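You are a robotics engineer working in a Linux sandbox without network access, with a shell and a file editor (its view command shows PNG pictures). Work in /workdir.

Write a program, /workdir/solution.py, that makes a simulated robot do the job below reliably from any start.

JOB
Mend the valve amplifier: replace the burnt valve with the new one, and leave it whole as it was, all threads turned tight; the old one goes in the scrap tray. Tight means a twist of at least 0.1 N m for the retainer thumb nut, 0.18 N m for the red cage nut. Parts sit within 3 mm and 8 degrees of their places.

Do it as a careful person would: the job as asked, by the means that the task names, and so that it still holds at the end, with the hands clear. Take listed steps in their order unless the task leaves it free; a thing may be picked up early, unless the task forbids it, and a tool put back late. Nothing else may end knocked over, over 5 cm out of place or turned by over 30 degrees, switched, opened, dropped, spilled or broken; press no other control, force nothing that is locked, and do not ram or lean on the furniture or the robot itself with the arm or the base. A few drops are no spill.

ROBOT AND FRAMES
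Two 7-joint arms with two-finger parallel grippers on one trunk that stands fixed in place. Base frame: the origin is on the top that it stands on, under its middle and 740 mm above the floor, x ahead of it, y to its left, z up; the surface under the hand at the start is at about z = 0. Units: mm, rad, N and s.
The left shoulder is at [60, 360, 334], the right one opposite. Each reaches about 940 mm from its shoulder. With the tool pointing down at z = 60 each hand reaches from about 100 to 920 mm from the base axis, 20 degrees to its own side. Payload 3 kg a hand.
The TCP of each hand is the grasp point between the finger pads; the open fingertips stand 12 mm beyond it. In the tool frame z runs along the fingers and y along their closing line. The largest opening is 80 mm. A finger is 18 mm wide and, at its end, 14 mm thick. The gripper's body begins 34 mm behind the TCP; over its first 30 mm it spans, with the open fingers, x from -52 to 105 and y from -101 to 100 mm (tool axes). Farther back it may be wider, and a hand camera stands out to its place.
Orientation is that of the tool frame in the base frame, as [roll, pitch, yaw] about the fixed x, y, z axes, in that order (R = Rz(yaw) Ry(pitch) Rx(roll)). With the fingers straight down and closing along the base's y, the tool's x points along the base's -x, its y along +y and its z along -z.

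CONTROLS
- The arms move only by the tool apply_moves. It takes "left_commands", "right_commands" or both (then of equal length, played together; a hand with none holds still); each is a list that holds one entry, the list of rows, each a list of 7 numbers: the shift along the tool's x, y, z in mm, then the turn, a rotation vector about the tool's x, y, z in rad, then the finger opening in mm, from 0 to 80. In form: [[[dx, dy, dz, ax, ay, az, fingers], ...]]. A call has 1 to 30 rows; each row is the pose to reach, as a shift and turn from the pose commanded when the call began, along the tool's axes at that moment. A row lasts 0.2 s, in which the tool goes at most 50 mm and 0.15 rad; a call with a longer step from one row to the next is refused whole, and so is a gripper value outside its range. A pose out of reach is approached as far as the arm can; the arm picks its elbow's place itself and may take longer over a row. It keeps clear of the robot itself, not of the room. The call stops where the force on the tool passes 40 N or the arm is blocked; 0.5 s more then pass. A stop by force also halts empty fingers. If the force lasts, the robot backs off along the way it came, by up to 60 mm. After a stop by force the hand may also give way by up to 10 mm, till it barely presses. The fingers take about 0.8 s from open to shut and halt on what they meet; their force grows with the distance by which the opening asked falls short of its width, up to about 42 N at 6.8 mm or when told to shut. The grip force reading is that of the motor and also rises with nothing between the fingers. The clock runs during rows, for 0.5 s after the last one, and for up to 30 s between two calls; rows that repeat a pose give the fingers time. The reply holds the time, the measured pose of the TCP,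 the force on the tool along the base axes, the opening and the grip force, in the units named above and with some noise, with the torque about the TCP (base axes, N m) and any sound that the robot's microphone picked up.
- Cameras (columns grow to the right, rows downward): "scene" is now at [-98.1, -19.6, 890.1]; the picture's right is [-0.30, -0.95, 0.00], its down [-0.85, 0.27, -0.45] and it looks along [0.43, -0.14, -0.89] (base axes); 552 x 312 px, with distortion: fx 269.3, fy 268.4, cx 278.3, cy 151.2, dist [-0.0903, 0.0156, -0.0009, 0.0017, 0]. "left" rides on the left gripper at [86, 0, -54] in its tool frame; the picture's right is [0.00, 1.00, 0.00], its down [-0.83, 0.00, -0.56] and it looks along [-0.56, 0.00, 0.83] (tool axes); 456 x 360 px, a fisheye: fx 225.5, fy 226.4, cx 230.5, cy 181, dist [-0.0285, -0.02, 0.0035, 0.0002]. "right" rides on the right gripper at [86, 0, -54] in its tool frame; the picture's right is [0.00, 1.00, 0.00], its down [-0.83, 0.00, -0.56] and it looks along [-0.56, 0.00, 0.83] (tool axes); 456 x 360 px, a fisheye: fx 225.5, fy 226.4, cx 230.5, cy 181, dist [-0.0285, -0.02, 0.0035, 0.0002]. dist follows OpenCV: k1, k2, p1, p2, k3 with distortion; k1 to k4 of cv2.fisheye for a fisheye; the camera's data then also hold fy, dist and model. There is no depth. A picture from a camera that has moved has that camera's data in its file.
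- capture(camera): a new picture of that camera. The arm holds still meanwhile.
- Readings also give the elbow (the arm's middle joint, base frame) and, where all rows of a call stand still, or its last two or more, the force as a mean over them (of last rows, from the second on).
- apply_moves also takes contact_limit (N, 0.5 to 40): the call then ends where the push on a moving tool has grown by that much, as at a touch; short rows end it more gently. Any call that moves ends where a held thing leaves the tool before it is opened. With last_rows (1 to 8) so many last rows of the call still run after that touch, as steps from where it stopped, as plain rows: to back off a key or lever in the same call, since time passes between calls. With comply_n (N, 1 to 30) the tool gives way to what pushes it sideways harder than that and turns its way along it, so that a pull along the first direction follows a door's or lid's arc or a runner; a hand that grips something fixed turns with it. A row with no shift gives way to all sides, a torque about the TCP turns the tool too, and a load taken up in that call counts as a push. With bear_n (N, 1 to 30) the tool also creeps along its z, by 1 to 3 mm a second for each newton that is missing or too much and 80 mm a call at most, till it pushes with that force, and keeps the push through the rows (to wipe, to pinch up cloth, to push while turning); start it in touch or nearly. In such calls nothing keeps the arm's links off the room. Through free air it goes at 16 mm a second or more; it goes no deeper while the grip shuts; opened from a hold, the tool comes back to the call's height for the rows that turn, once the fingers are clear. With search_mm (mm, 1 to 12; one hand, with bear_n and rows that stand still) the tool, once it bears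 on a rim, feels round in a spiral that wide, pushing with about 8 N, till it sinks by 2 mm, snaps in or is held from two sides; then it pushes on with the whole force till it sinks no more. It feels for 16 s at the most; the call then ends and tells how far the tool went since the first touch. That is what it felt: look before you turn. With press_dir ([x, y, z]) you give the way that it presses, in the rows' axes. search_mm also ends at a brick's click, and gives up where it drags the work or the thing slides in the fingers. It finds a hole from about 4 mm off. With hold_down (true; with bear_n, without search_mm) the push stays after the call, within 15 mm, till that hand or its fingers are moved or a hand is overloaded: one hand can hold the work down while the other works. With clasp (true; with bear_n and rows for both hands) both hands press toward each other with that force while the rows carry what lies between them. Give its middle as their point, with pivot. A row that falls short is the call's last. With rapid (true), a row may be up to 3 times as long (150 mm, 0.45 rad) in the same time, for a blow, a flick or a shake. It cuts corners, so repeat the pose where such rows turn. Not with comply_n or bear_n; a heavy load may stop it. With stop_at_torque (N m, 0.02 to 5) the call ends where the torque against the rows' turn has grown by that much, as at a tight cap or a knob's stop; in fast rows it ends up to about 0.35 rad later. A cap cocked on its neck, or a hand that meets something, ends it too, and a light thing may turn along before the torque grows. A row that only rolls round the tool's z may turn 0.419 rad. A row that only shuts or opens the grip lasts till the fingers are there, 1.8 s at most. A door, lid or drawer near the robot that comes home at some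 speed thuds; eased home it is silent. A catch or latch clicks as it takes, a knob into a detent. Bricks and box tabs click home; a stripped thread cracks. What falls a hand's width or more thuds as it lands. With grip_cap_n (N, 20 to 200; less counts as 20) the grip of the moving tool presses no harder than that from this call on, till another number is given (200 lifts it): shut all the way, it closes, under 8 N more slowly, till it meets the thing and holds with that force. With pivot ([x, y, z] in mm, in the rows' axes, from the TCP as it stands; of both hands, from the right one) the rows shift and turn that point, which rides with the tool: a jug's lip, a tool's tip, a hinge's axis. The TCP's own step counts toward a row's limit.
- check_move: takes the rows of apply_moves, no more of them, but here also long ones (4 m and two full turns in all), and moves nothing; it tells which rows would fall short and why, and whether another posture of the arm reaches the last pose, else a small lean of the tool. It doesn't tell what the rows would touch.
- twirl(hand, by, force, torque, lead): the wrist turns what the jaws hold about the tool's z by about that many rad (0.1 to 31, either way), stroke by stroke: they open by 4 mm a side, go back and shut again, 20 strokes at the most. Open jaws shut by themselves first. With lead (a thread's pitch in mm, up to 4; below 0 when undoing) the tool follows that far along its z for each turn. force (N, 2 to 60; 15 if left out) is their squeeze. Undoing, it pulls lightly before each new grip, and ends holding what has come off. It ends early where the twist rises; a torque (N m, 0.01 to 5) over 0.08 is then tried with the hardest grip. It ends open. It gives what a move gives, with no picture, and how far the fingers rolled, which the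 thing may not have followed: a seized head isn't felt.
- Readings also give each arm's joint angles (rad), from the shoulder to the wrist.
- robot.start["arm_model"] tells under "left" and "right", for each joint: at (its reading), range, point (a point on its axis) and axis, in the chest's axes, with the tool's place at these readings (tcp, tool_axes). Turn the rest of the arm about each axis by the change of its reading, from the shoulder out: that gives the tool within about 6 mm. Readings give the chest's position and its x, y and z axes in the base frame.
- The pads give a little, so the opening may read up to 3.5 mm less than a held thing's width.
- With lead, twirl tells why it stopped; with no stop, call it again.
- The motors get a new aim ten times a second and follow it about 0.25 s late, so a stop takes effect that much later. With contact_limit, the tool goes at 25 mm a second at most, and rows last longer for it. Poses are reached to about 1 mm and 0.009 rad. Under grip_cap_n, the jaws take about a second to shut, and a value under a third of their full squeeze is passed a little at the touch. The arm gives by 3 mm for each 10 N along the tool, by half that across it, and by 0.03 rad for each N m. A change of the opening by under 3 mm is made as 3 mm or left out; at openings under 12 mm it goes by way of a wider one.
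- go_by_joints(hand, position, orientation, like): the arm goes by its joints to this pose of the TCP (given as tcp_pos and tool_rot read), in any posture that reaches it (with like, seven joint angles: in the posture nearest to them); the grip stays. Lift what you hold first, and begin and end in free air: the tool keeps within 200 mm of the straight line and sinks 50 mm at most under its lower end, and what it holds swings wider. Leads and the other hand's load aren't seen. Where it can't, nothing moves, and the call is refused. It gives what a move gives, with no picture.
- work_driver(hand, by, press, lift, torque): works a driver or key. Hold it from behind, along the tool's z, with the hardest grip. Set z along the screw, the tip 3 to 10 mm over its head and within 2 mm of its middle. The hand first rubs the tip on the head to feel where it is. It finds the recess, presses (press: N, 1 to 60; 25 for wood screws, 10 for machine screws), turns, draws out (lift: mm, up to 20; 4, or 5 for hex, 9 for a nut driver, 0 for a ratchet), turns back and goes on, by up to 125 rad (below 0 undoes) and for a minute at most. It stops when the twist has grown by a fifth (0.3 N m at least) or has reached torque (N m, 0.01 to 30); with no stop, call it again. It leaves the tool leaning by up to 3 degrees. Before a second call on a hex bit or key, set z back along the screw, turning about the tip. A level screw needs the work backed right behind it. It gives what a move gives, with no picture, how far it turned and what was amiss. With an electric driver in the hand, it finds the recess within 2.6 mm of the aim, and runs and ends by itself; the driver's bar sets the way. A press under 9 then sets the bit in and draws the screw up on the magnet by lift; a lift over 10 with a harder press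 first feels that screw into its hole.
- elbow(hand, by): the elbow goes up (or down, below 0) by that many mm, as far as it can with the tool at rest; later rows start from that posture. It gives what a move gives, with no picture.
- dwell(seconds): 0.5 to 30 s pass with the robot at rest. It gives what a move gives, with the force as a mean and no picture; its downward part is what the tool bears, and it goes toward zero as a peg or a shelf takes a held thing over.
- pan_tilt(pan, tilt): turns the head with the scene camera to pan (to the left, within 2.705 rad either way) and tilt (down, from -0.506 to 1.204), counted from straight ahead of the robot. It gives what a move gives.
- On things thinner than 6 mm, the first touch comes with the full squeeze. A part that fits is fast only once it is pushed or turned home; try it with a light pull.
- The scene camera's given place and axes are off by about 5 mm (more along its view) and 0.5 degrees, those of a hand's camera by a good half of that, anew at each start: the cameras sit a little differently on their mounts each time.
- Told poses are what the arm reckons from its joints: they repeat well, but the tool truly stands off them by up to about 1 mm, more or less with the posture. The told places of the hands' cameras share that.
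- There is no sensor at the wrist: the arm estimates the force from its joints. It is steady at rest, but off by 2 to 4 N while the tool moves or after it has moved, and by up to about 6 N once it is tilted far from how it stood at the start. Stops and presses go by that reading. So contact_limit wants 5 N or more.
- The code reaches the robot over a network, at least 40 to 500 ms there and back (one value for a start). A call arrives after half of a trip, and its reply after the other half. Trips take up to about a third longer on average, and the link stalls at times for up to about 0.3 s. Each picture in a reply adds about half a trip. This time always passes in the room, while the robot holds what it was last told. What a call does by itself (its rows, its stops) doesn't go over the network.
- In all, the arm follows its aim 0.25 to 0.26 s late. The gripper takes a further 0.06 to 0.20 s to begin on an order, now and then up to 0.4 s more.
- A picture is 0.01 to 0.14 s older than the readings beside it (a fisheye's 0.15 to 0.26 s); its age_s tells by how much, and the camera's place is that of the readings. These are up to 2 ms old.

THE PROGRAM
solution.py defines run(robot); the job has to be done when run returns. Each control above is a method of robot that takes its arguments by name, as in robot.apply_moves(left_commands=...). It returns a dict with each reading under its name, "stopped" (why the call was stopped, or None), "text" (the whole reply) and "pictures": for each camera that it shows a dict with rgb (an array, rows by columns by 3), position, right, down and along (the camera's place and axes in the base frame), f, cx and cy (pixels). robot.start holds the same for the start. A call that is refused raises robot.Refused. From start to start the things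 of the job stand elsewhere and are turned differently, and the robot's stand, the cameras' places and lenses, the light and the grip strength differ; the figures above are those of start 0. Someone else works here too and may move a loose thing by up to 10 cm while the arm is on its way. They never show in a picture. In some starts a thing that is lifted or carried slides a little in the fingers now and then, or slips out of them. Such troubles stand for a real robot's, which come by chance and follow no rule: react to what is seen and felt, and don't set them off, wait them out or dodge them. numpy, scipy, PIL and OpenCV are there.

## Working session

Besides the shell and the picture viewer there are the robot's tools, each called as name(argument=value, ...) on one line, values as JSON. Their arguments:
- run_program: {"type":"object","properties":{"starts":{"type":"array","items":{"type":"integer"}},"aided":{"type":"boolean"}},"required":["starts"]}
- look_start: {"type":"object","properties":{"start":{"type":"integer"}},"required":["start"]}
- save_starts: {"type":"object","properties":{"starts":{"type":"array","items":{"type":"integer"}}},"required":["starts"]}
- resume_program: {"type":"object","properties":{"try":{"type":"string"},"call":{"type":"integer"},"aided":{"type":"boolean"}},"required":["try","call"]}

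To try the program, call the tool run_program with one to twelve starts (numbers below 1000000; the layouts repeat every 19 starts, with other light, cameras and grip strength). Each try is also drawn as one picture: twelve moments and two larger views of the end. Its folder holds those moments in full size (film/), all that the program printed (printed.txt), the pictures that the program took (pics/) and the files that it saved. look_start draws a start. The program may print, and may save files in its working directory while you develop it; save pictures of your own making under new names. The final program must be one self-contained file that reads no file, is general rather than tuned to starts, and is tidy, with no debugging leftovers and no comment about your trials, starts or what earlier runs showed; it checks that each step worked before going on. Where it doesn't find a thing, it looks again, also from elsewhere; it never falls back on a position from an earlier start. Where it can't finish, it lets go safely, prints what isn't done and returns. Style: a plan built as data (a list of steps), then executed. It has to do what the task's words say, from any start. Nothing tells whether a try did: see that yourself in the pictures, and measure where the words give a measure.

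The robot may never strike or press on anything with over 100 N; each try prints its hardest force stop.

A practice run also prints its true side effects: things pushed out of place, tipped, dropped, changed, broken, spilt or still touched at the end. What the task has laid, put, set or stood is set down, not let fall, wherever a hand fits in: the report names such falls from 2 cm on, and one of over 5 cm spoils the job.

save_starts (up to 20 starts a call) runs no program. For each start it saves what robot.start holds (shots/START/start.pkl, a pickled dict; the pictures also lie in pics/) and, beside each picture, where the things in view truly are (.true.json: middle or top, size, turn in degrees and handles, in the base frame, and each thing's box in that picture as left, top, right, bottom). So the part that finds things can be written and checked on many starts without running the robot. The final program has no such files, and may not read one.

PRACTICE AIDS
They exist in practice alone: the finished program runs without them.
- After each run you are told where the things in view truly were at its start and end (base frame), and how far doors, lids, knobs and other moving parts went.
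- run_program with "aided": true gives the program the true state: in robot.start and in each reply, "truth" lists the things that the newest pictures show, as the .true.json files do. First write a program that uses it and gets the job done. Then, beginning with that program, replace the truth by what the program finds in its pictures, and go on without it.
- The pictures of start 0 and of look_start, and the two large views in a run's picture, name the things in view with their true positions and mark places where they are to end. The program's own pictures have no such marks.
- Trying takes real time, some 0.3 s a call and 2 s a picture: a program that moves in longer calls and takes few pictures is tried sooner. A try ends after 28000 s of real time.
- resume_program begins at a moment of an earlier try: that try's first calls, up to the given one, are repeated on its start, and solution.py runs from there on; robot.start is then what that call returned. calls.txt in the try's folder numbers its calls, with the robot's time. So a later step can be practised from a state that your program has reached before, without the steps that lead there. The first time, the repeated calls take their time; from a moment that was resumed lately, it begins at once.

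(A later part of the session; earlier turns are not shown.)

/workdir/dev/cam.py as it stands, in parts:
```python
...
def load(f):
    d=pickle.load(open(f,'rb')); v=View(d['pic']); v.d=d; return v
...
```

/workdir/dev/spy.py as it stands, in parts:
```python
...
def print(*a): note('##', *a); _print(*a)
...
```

run_program(starts=[149,153,154,155,156,157])

```text
start 149: the program ran to its end; ended at 1600 s after 836 calls; force stops 0; side effects: none; picture: runs/045_start149/film.png
truly, at the start (base frame, mm): valve cage middle [254.0, 62.0, 107.0], turned -90.0 degrees; new valve middle [171.0, -111.0, 15.0], turned -162.0 degrees; red cage nut middle [254.0, 62.0, 170.0], turned -90.0 degrees; scrap top [406.0, 313.0, 4.0], turned -94.0 degrees; leaflet middle [523.0, -29.0, 133.0], turned -93.0 degrees; scrap tray middle [406.0, 313.0, 15.0], turned -94.0 degrees; red bar magnet middle [371.0, -283.0, 13.0], turned -90.0 degrees
truly, at the end (base frame, mm): valve cage middle [252.0, 64.0, 107.0], turned -91.0 degrees; red cage nut middle [252.0, 63.0, 170.0], turned -124.0 degrees; burnt valve middle [406.0, 304.0, 19.0], turned -2.0 degrees; scrap top [406.0, 313.0, 4.0], turned -94.0 degrees; valve amplifier middle [296.0, 61.0, 87.0], turned -91.0 degrees; valve amplifier tone knob middle [201.0, 67.0, 32.0], turned to 0.0 degrees (shut 0.0, open 300.0); valve amplifier volume knob middle [202.0, 124.0, 32.0], turned to 0.0 degrees (shut 0.0, open 300.0); leaflet middle [523.0, -29.0, 133.0], turned -93.0 degrees; valve holding block middle [266.0, -145.0, 11.0], turned -90.0 degrees; leaflet middle [570.0, -560.0, 133.0], turned -90.0 degrees; black coil middle [306.0, -775.0, 15.0], turned -90.0 degrees; cream coil middle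 [364.0, -775.0, 15.0], turned -90.0 degrees; pole piece board middle [286.0, -775.0, 9.0], turned -90.0 degrees; scrap tray middle [406.0, 313.0, 15.0], turned -94.0 degrees; blue bar magnet middle [371.0, -387.0, 13.0], turned -90.0 degrees
truly, parts that move: valve amplifier tone knob turns from 0 (shut) to 300 (open) degrees: 0 at the start, 0 to 0 on the way, 0 at the end; valve amplifier volume knob turns from 0 (shut) to 300 (open) degrees: 0 at the start, 0 to 0 on the way, 0 at the end
Mishap: the right hand misses the new valve.
Mishap: the outer thumb nut is no longer where it stood.
The amplifier is mended.

start 153: the program ran to its end; ended at 1684 s after 799 calls; force stops 0; side effects: none; picture: runs/045_start153/film.png
truly, at the start (base frame, mm): valve cage middle [254.0, 112.0, 107.0], turned -90.0 degrees; new valve middle [226.0, -117.0, 15.0], turned 110.0 degrees; red cage nut middle [254.0, 112.0, 170.0], turned -90.0 degrees; burnt valve middle [254.0, 47.0, 96.0], turned -90.0 degrees; scrap top [265.0, 389.0, 4.0], turned -87.0 degrees; leaflet middle [517.0, 113.0, 133.0], turned -94.0 degrees; scrap tray middle [265.0, 389.0, 15.0], turned -87.0 degrees; valve amplifier middle [298.0, 110.0, 87.0], turned -90.0 degrees
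truly, at the end (base frame, mm): valve cage middle [253.0, 113.0, 107.0], turned -91.0 degrees; red cage nut middle [253.0, 113.0, 170.0], turned -118.0 degrees; burnt valve middle [256.0, 392.0, 19.0], turned -72.0 degrees; scrap top [265.0, 389.0, 4.0], turned -87.0 degrees; valve amplifier middle [297.0, 110.0, 87.0], turned -91.0 degrees; valve amplifier tone knob middle [202.0, 117.0, 32.0], turned to 0.0 degrees (shut 0.0, open 300.0); valve amplifier volume knob middle [202.0, 174.0, 32.0], turned to 0.0 degrees (shut 0.0, open 300.0); leaflet middle [517.0, 113.0, 133.0], turned -94.0 degrees; valve holding block middle [214.0, -70.0, 11.0], turned -68.0 degrees; black coil middle [306.0, -725.0, 15.0], turned -90.0 degrees; cream coil middle [364.0, -725.0, 15.0], turned -90.0 degrees; pole piece board middle [286.0, -725.0, 9.0], turned -90.0 degrees; leaflet middle [570.0, -510.0, 133.0], turned -90.0 degrees; scrap tray middle [265.0, 389.0, 15.0], turned -87.0 degrees
truly, parts that move: valve amplifier tone knob turns from 0 (shut) to 300 (open) degrees: 0 at the start, 0 to 0 on the way, 0 at the end; valve amplifier volume knob turns from 0 (shut) to 300 (open) degrees: 0 at the start, 0 to 0 on the way, 0 at the end
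Mishap: the red cage nut is no longer where it stood.
The amplifier is mended.

start 154: the program ran to its end; ended at 1528 s after 733 calls; force stops 0; side effects: none; picture: runs/045_start154/film.png
truly, at the start (base frame, mm): valve cage middle [304.0, 12.0, 107.0], turned -90.0 degrees; new valve middle [345.0, -250.0, 15.0], turned -83.0 degrees; red cage nut middle [304.0, 12.0, 170.0], turned -90.0 degrees; burnt valve middle [304.0, -53.0, 96.0], turned -90.0 degrees; scrap top [317.0, 248.0, 4.0], turned -89.0 degrees; leaflet middle [618.0, 119.0, 133.0], turned -91.0 degrees; red bar magnet middle [421.0, -333.0, 13.0], turned -90.0 degrees; blue bar magnet middle [421.0, -437.0, 13.0], turned -90.0 degrees; brass base plate middle [348.0, -385.0, 31.0], turned -90.0 degrees; cover board middle [331.0, -385.0, 8.0], turned -90.0 degrees; valve holding block middle [316.0, -195.0, 11.0], turned -90.0 degrees; pickup cover middle [248.0, -385.0, 25.0], turned -90.0 degrees; leaflet middle [620.0, -610.0, 133.0], turned -90.0 degrees; valve amplifier middle [348.0, 10.0, 87.0], turned -90.0 degrees; scrap tray middle [317.0, 248.0, 15.0], turned -89.0 degrees
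truly, at the end (base frame, mm): valve cage middle [303.0, 12.0, 107.0], turned -90.0 degrees; red cage nut middle [303.0, 12.0, 170.0], turned -126.0 degrees; burnt valve middle [314.0, 242.0, 19.0], turned -22.0 degrees; scrap top [317.0, 248.0, 4.0], turned -89.0 degrees; valve amplifier middle [348.0, 10.0, 87.0], turned -90.0 degrees; valve amplifier tone knob middle [253.0, 15.0, 32.0], turned to 0.0 degrees (shut 0.0, open 300.0); valve amplifier volume knob middle [253.0, 72.0, 32.0], turned to 0.0 degrees (shut 0.0, open 300.0); valve holding block middle [316.0, -195.0, 11.0], turned -90.0 degrees; scrap tray middle [317.0, 248.0, 15.0], turned -89.0 degrees; leaflet middle [618.0, 119.0, 133.0], turned -91.0 degrees; pickup cover middle [248.0, -385.0, 25.0], turned -90.0 degrees; blue bar magnet middle [421.0, -437.0, 13.0], turned -90.0 degrees; brass base plate middle [348.0, -385.0, 31.0], turned -90.0 degrees; leaflet middle [620.0, -610.0, 133.0], turned -90.0 degrees; black coil middle [356.0, -825.0, 15.0], turned -90.0 degrees
truly, parts that move: valve amplifier tone knob turns from 0 (shut) to 300 (open) degrees: 0 at the start, 0 to 0 on the way, 0 at the end; valve amplifier volume knob turns from 0 (shut) to 300 (open) degrees: 0 at the start, 0 to 0 on the way, 0 at the end
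The amplifier is mended.

start 155: the program ran to its end; ended at 1691 s after 748 calls; force stops 0; side effects: none; picture: runs/045_start155/film.png
truly, at the start (base frame, mm): valve cage middle [304.0, -88.0, 107.0], turned -90.0 degrees; new valve middle [205.0, -142.0, 15.0], turned -129.0 degrees; red cage nut middle [304.0, -88.0, 170.0], turned -90.0 degrees; burnt valve middle [304.0, -153.0, 96.0], turned -90.0 degrees; scrap top [354.0, 178.0, 4.0], turned -90.0 degrees; leaflet middle [586.0, -97.0, 133.0], turned -99.0 degrees; scrap tray middle [354.0, 178.0, 15.0], turned -90.0 degrees; valve amplifier middle [349.0, -90.0, 87.0], turned -90.0 degrees; red bar magnet middle [421.0, -433.0, 13.0], turned -90.0 degrees; blue bar magnet middle [421.0, -537.0, 13.0], turned -90.0 degrees; brass base plate middle [348.0, -485.0, 31.0], turned -90.0 degrees
truly, at the end (base frame, mm): valve cage middle [303.0, -87.0, 107.0], turned -90.0 degrees; red cage nut middle [303.0, -88.0, 170.0], turned -137.0 degrees; burnt valve middle [347.0, 178.0, 19.0], turned -71.0 degrees; scrap top [355.0, 178.0, 4.0], turned -90.0 degrees; valve amplifier middle [348.0, -90.0, 87.0], turned -90.0 degrees; valve amplifier tone knob middle [253.0, -85.0, 32.0], turned to 0.0 degrees (shut 0.0, open 300.0); valve amplifier volume knob middle [253.0, -28.0, 32.0], turned to 0.0 degrees (shut 0.0, open 300.0); leaflet middle [586.0, -97.0, 133.0], turned -99.0 degrees; valve holding block middle [316.0, -295.0, 11.0], turned -90.0 degrees; pickup cover middle [248.0, -485.0, 25.0], turned -90.0 degrees; brass base plate middle [348.0, -485.0, 31.0], turned -90.0 degrees; blue bar magnet middle [421.0, -537.0, 13.0], turned -90.0 degrees; cover board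 middle [331.0, -485.0, 8.0], turned -90.0 degrees; scrap tray middle [355.0, 178.0, 15.0], turned -90.0 degrees; red bar magnet middle [421.0, -433.0, 13.0], turned -90.0 degrees
truly, parts that move: valve amplifier volume knob turns from 0 (shut) to 300 (open) degrees: 0 at the start, 0 to 0 on the way, 0 at the end; valve amplifier tone knob turns from 0 (shut) to 300 (open) degrees: 0 at the start, 0 to 0 on the way, 0 at the end
The amplifier is mended.

start 156: the program ran to its end; ended at 1354 s after 747 calls; force stops 0; side effects: none; picture: runs/045_start156/film.png
truly, at the start (base frame, mm): valve cage middle [304.0, -38.0, 107.0], turned -90.0 degrees; new valve middle [212.0, -113.0, 15.0], turned -80.0 degrees; red cage nut middle [304.0, -38.0, 170.0], turned -90.0 degrees; scrap top [359.0, 206.0, 4.0], turned -100.0 degrees; leaflet middle [590.0, 3.0, 133.0], turned -87.0 degrees; red bar magnet middle [421.0, -383.0, 13.0], turned -90.0 degrees; brass base plate middle [348.0, -435.0, 31.0], turned -90.0 degrees; blue bar magnet middle [421.0, -487.0, 13.0], turned -90.0 degrees; valve holding block middle [316.0, -245.0, 11.0], turned -90.0 degrees; cover board middle [331.0, -435.0, 8.0], turned -90.0 degrees
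truly, at the end (base frame, mm): valve cage middle [302.0, -37.0, 107.0], turned -91.0 degrees; red cage nut middle [302.0, -36.0, 170.0], turned -132.0 degrees; burnt valve middle [354.0, 204.0, 19.0], turned -29.0 degrees; scrap top [359.0, 206.0, 4.0], turned -100.0 degrees; valve amplifier middle [346.0, -39.0, 87.0], turned -91.0 degrees; valve amplifier tone knob middle [251.0, -32.0, 32.0], turned to 0.0 degrees (shut 0.0, open 300.0); valve amplifier volume knob middle [252.0, 25.0, 32.0], turned to 0.0 degrees (shut 0.0, open 300.0); leaflet middle [590.0, 3.0, 133.0], turned -87.0 degrees; valve holding block middle [316.0, -245.0, 11.0], turned -90.0 degrees; scrap tray middle [359.0, 206.0, 15.0], turned -100.0 degrees; pickup cover middle [248.0, -435.0, 25.0], turned -90.0 degrees; brass base plate middle [348.0, -435.0, 31.0], turned -90.0 degrees; blue bar magnet middle [421.0, -487.0, 13.0], turned -90.0 degrees; cover board middle [331.0, -435.0, 8.0], turned -90.0 degrees; leaflet middle [620.0, -660.0, 133.0], turned -90.0 degrees
truly, parts that move: valve amplifier tone knob turns from 0 (shut) to 300 (open) degrees: 0 at the start, 0 to 0 on the way, 0 at the end; valve amplifier volume knob turns from 0 (shut) to 300 (open) degrees: 0 at the start, 0 to 0 on the way, 0 at the end
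The amplifier is mended.

start 157: the program ran to its end; ended at 1680 s after 807 calls; force stops 0; side effects: none; picture: runs/045_start157/film.png
truly, at the start (base frame, mm): valve cage middle [254.0, 12.0, 107.0], turned -90.0 degrees; new valve middle [230.0, -249.0, 15.0], turned 90.0 degrees; red cage nut middle [254.0, 12.0, 170.0], turned -90.0 degrees; burnt valve middle [254.0, -53.0, 96.0], turned -90.0 degrees; scrap top [309.0, 267.0, 4.0], turned -55.0 degrees; leaflet middle [515.0, -13.0, 133.0], turned -90.0 degrees; red bar magnet middle [371.0, -333.0, 13.0], turned -90.0 degrees
truly, at the end (base frame, mm): valve cage middle [251.0, 13.0, 107.0], turned -91.0 degrees; red cage nut middle [251.0, 14.0, 170.0], turned -143.0 degrees; burnt valve middle [300.0, 262.0, 19.0], turned -50.0 degrees; scrap top [309.0, 267.0, 4.0], turned -55.0 degrees; valve amplifier middle [296.0, 11.0, 87.0], turned -91.0 degrees; valve amplifier tone knob middle [201.0, 18.0, 32.0], turned to 0.0 degrees (shut 0.0, open 300.0); valve amplifier volume knob middle [202.0, 75.0, 32.0], turned to 0.0 degrees (shut 0.0, open 300.0); leaflet middle [515.0, -13.0, 133.0], turned -90.0 degrees; valve holding block middle [266.0, -195.0, 11.0], turned -90.0 degrees; leaflet middle [570.0, -610.0, 133.0], turned -90.0 degrees; scrap tray middle [309.0, 267.0, 15.0], turned -55.0 degrees; blue bar magnet middle [371.0, -437.0, 13.0], turned -90.0 degrees; brass base plate middle [298.0, -385.0, 31.0], turned -90.0 degrees; pickup cover middle [198.0, -385.0, 25.0], turned -90.0 degrees; black coil middle [306.0, -825.0, 15.0], turned -90.0 degrees
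truly, parts that move: valve amplifier tone knob turns from 0 (shut) to 300 (open) degrees: 0 at the start, 0 to 0 on the way, 0 at the end; valve amplifier volume knob turns from 0 (shut) to 300 (open) degrees: 0 at the start, 0 to 0 on the way, 0 at the end
Mishap: the outer thumb nut is no longer where it stood.
The amplifier is mended.
```

```bash
cd /workdir; python3 - <<'E'
import json,glob,numpy as np
from PIL import Image, ImageDraw
tiles=[]
for s in (149,153,154,155,156,157):
    fs=sorted(glob.glob(f'runs/045_start{s}/pics/*_left.json'),key=lambda f:int(f.split('/')[-1].split('_')[0]))
    P=[(f,json.load(open(f))) for f in fs]
    c=[f for f,j in P if 310<j['position'][2]<320 and j['position'][0]<450]
    im=Image.open(c[-1][:-4]+'png').convert('RGB').crop((128,10,368,220)).resize((420,368),Image.LANCZOS)
    ImageDraw.Draw(im).text((4,4),f'{s} {c[-1].split("/")[-1]}',fill=(255,255,0)); tiles.append(im)
W=Image.new('RGB',(1260,736+560))
for i,t in enumerate(tiles): W.paste(t,(420*(i%3),368*(i//3)))
for i,s in enumerate((149,153,154,155,156,157)):
    W.paste(Image.open(sorted(glob.glob(f'runs/045_start{s}/film/*.png'))[-1]).convert('RGB').resize((420,262)),(420*(i%3),740+270*(i//3)))
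W.save('dev/v045.png')
E
cmp solution.py runs/045_start157/solution.py && echo same as tested; python3 -m pyflakes solution.py; awk 'length>120' solution.py | wc -l; grep -n -i -E "open\(|pickle|truth|\.json|debug|trial|earlier run|start [0-9]|imwrite|\.save\(" solution.py; grep -c "print(" solution.py
```

```text
same as tested
0
4
python3.13: No module named pyflakes
```

View /workdir/dev/v045.png

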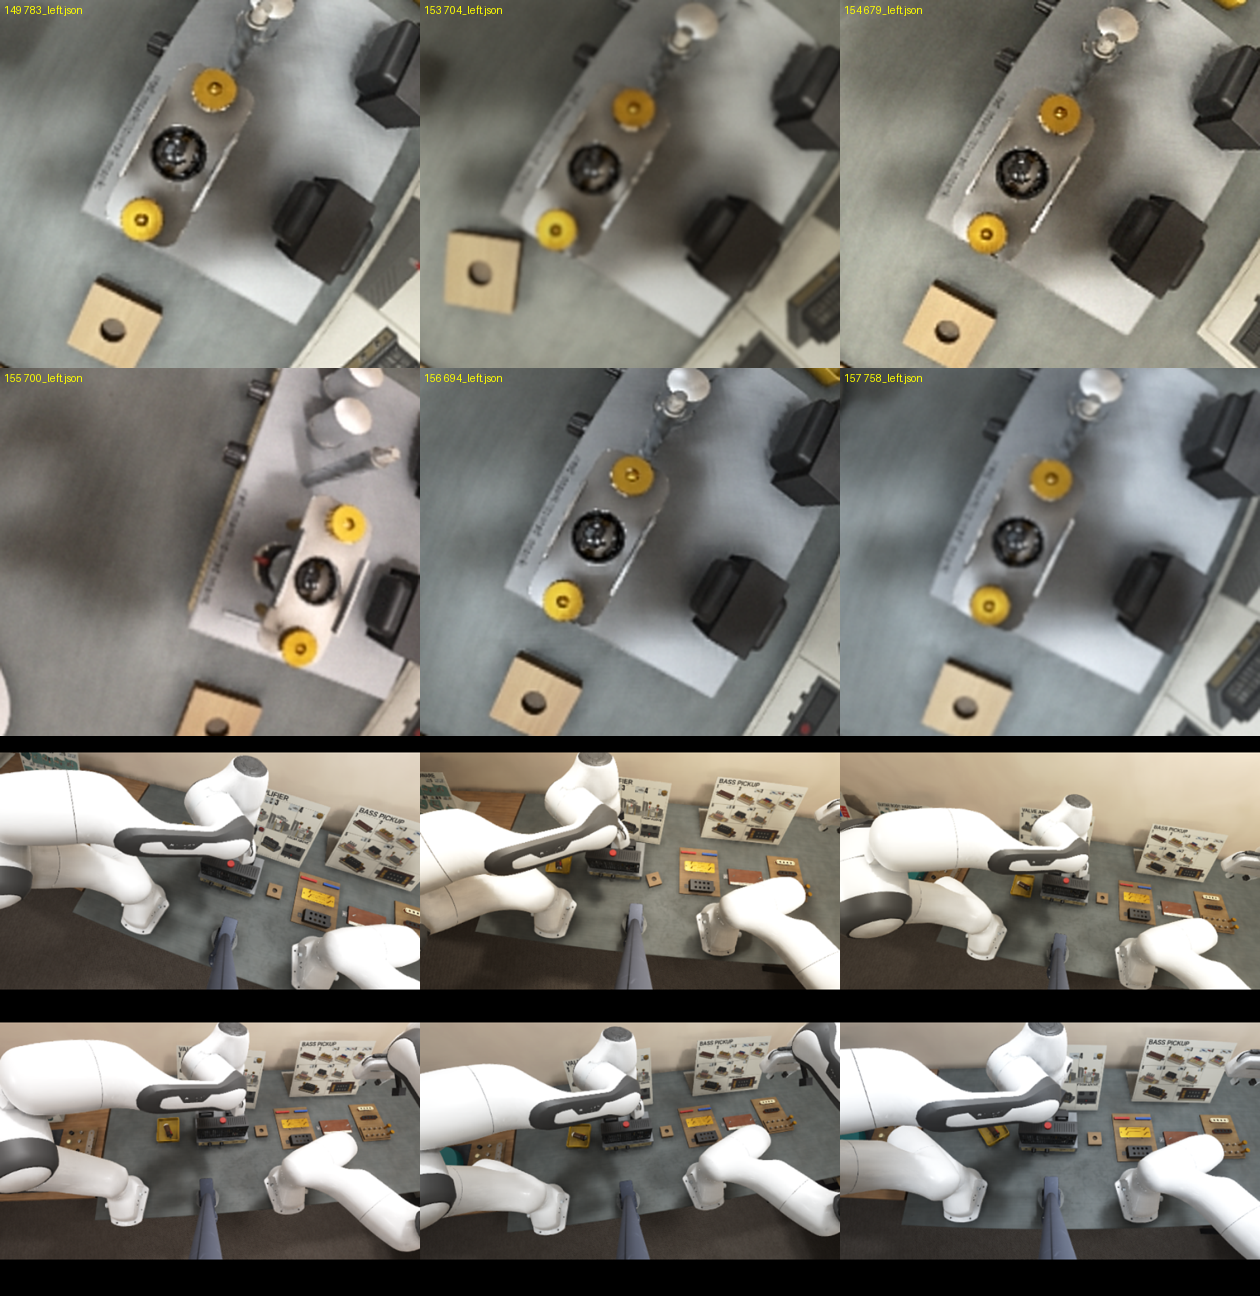

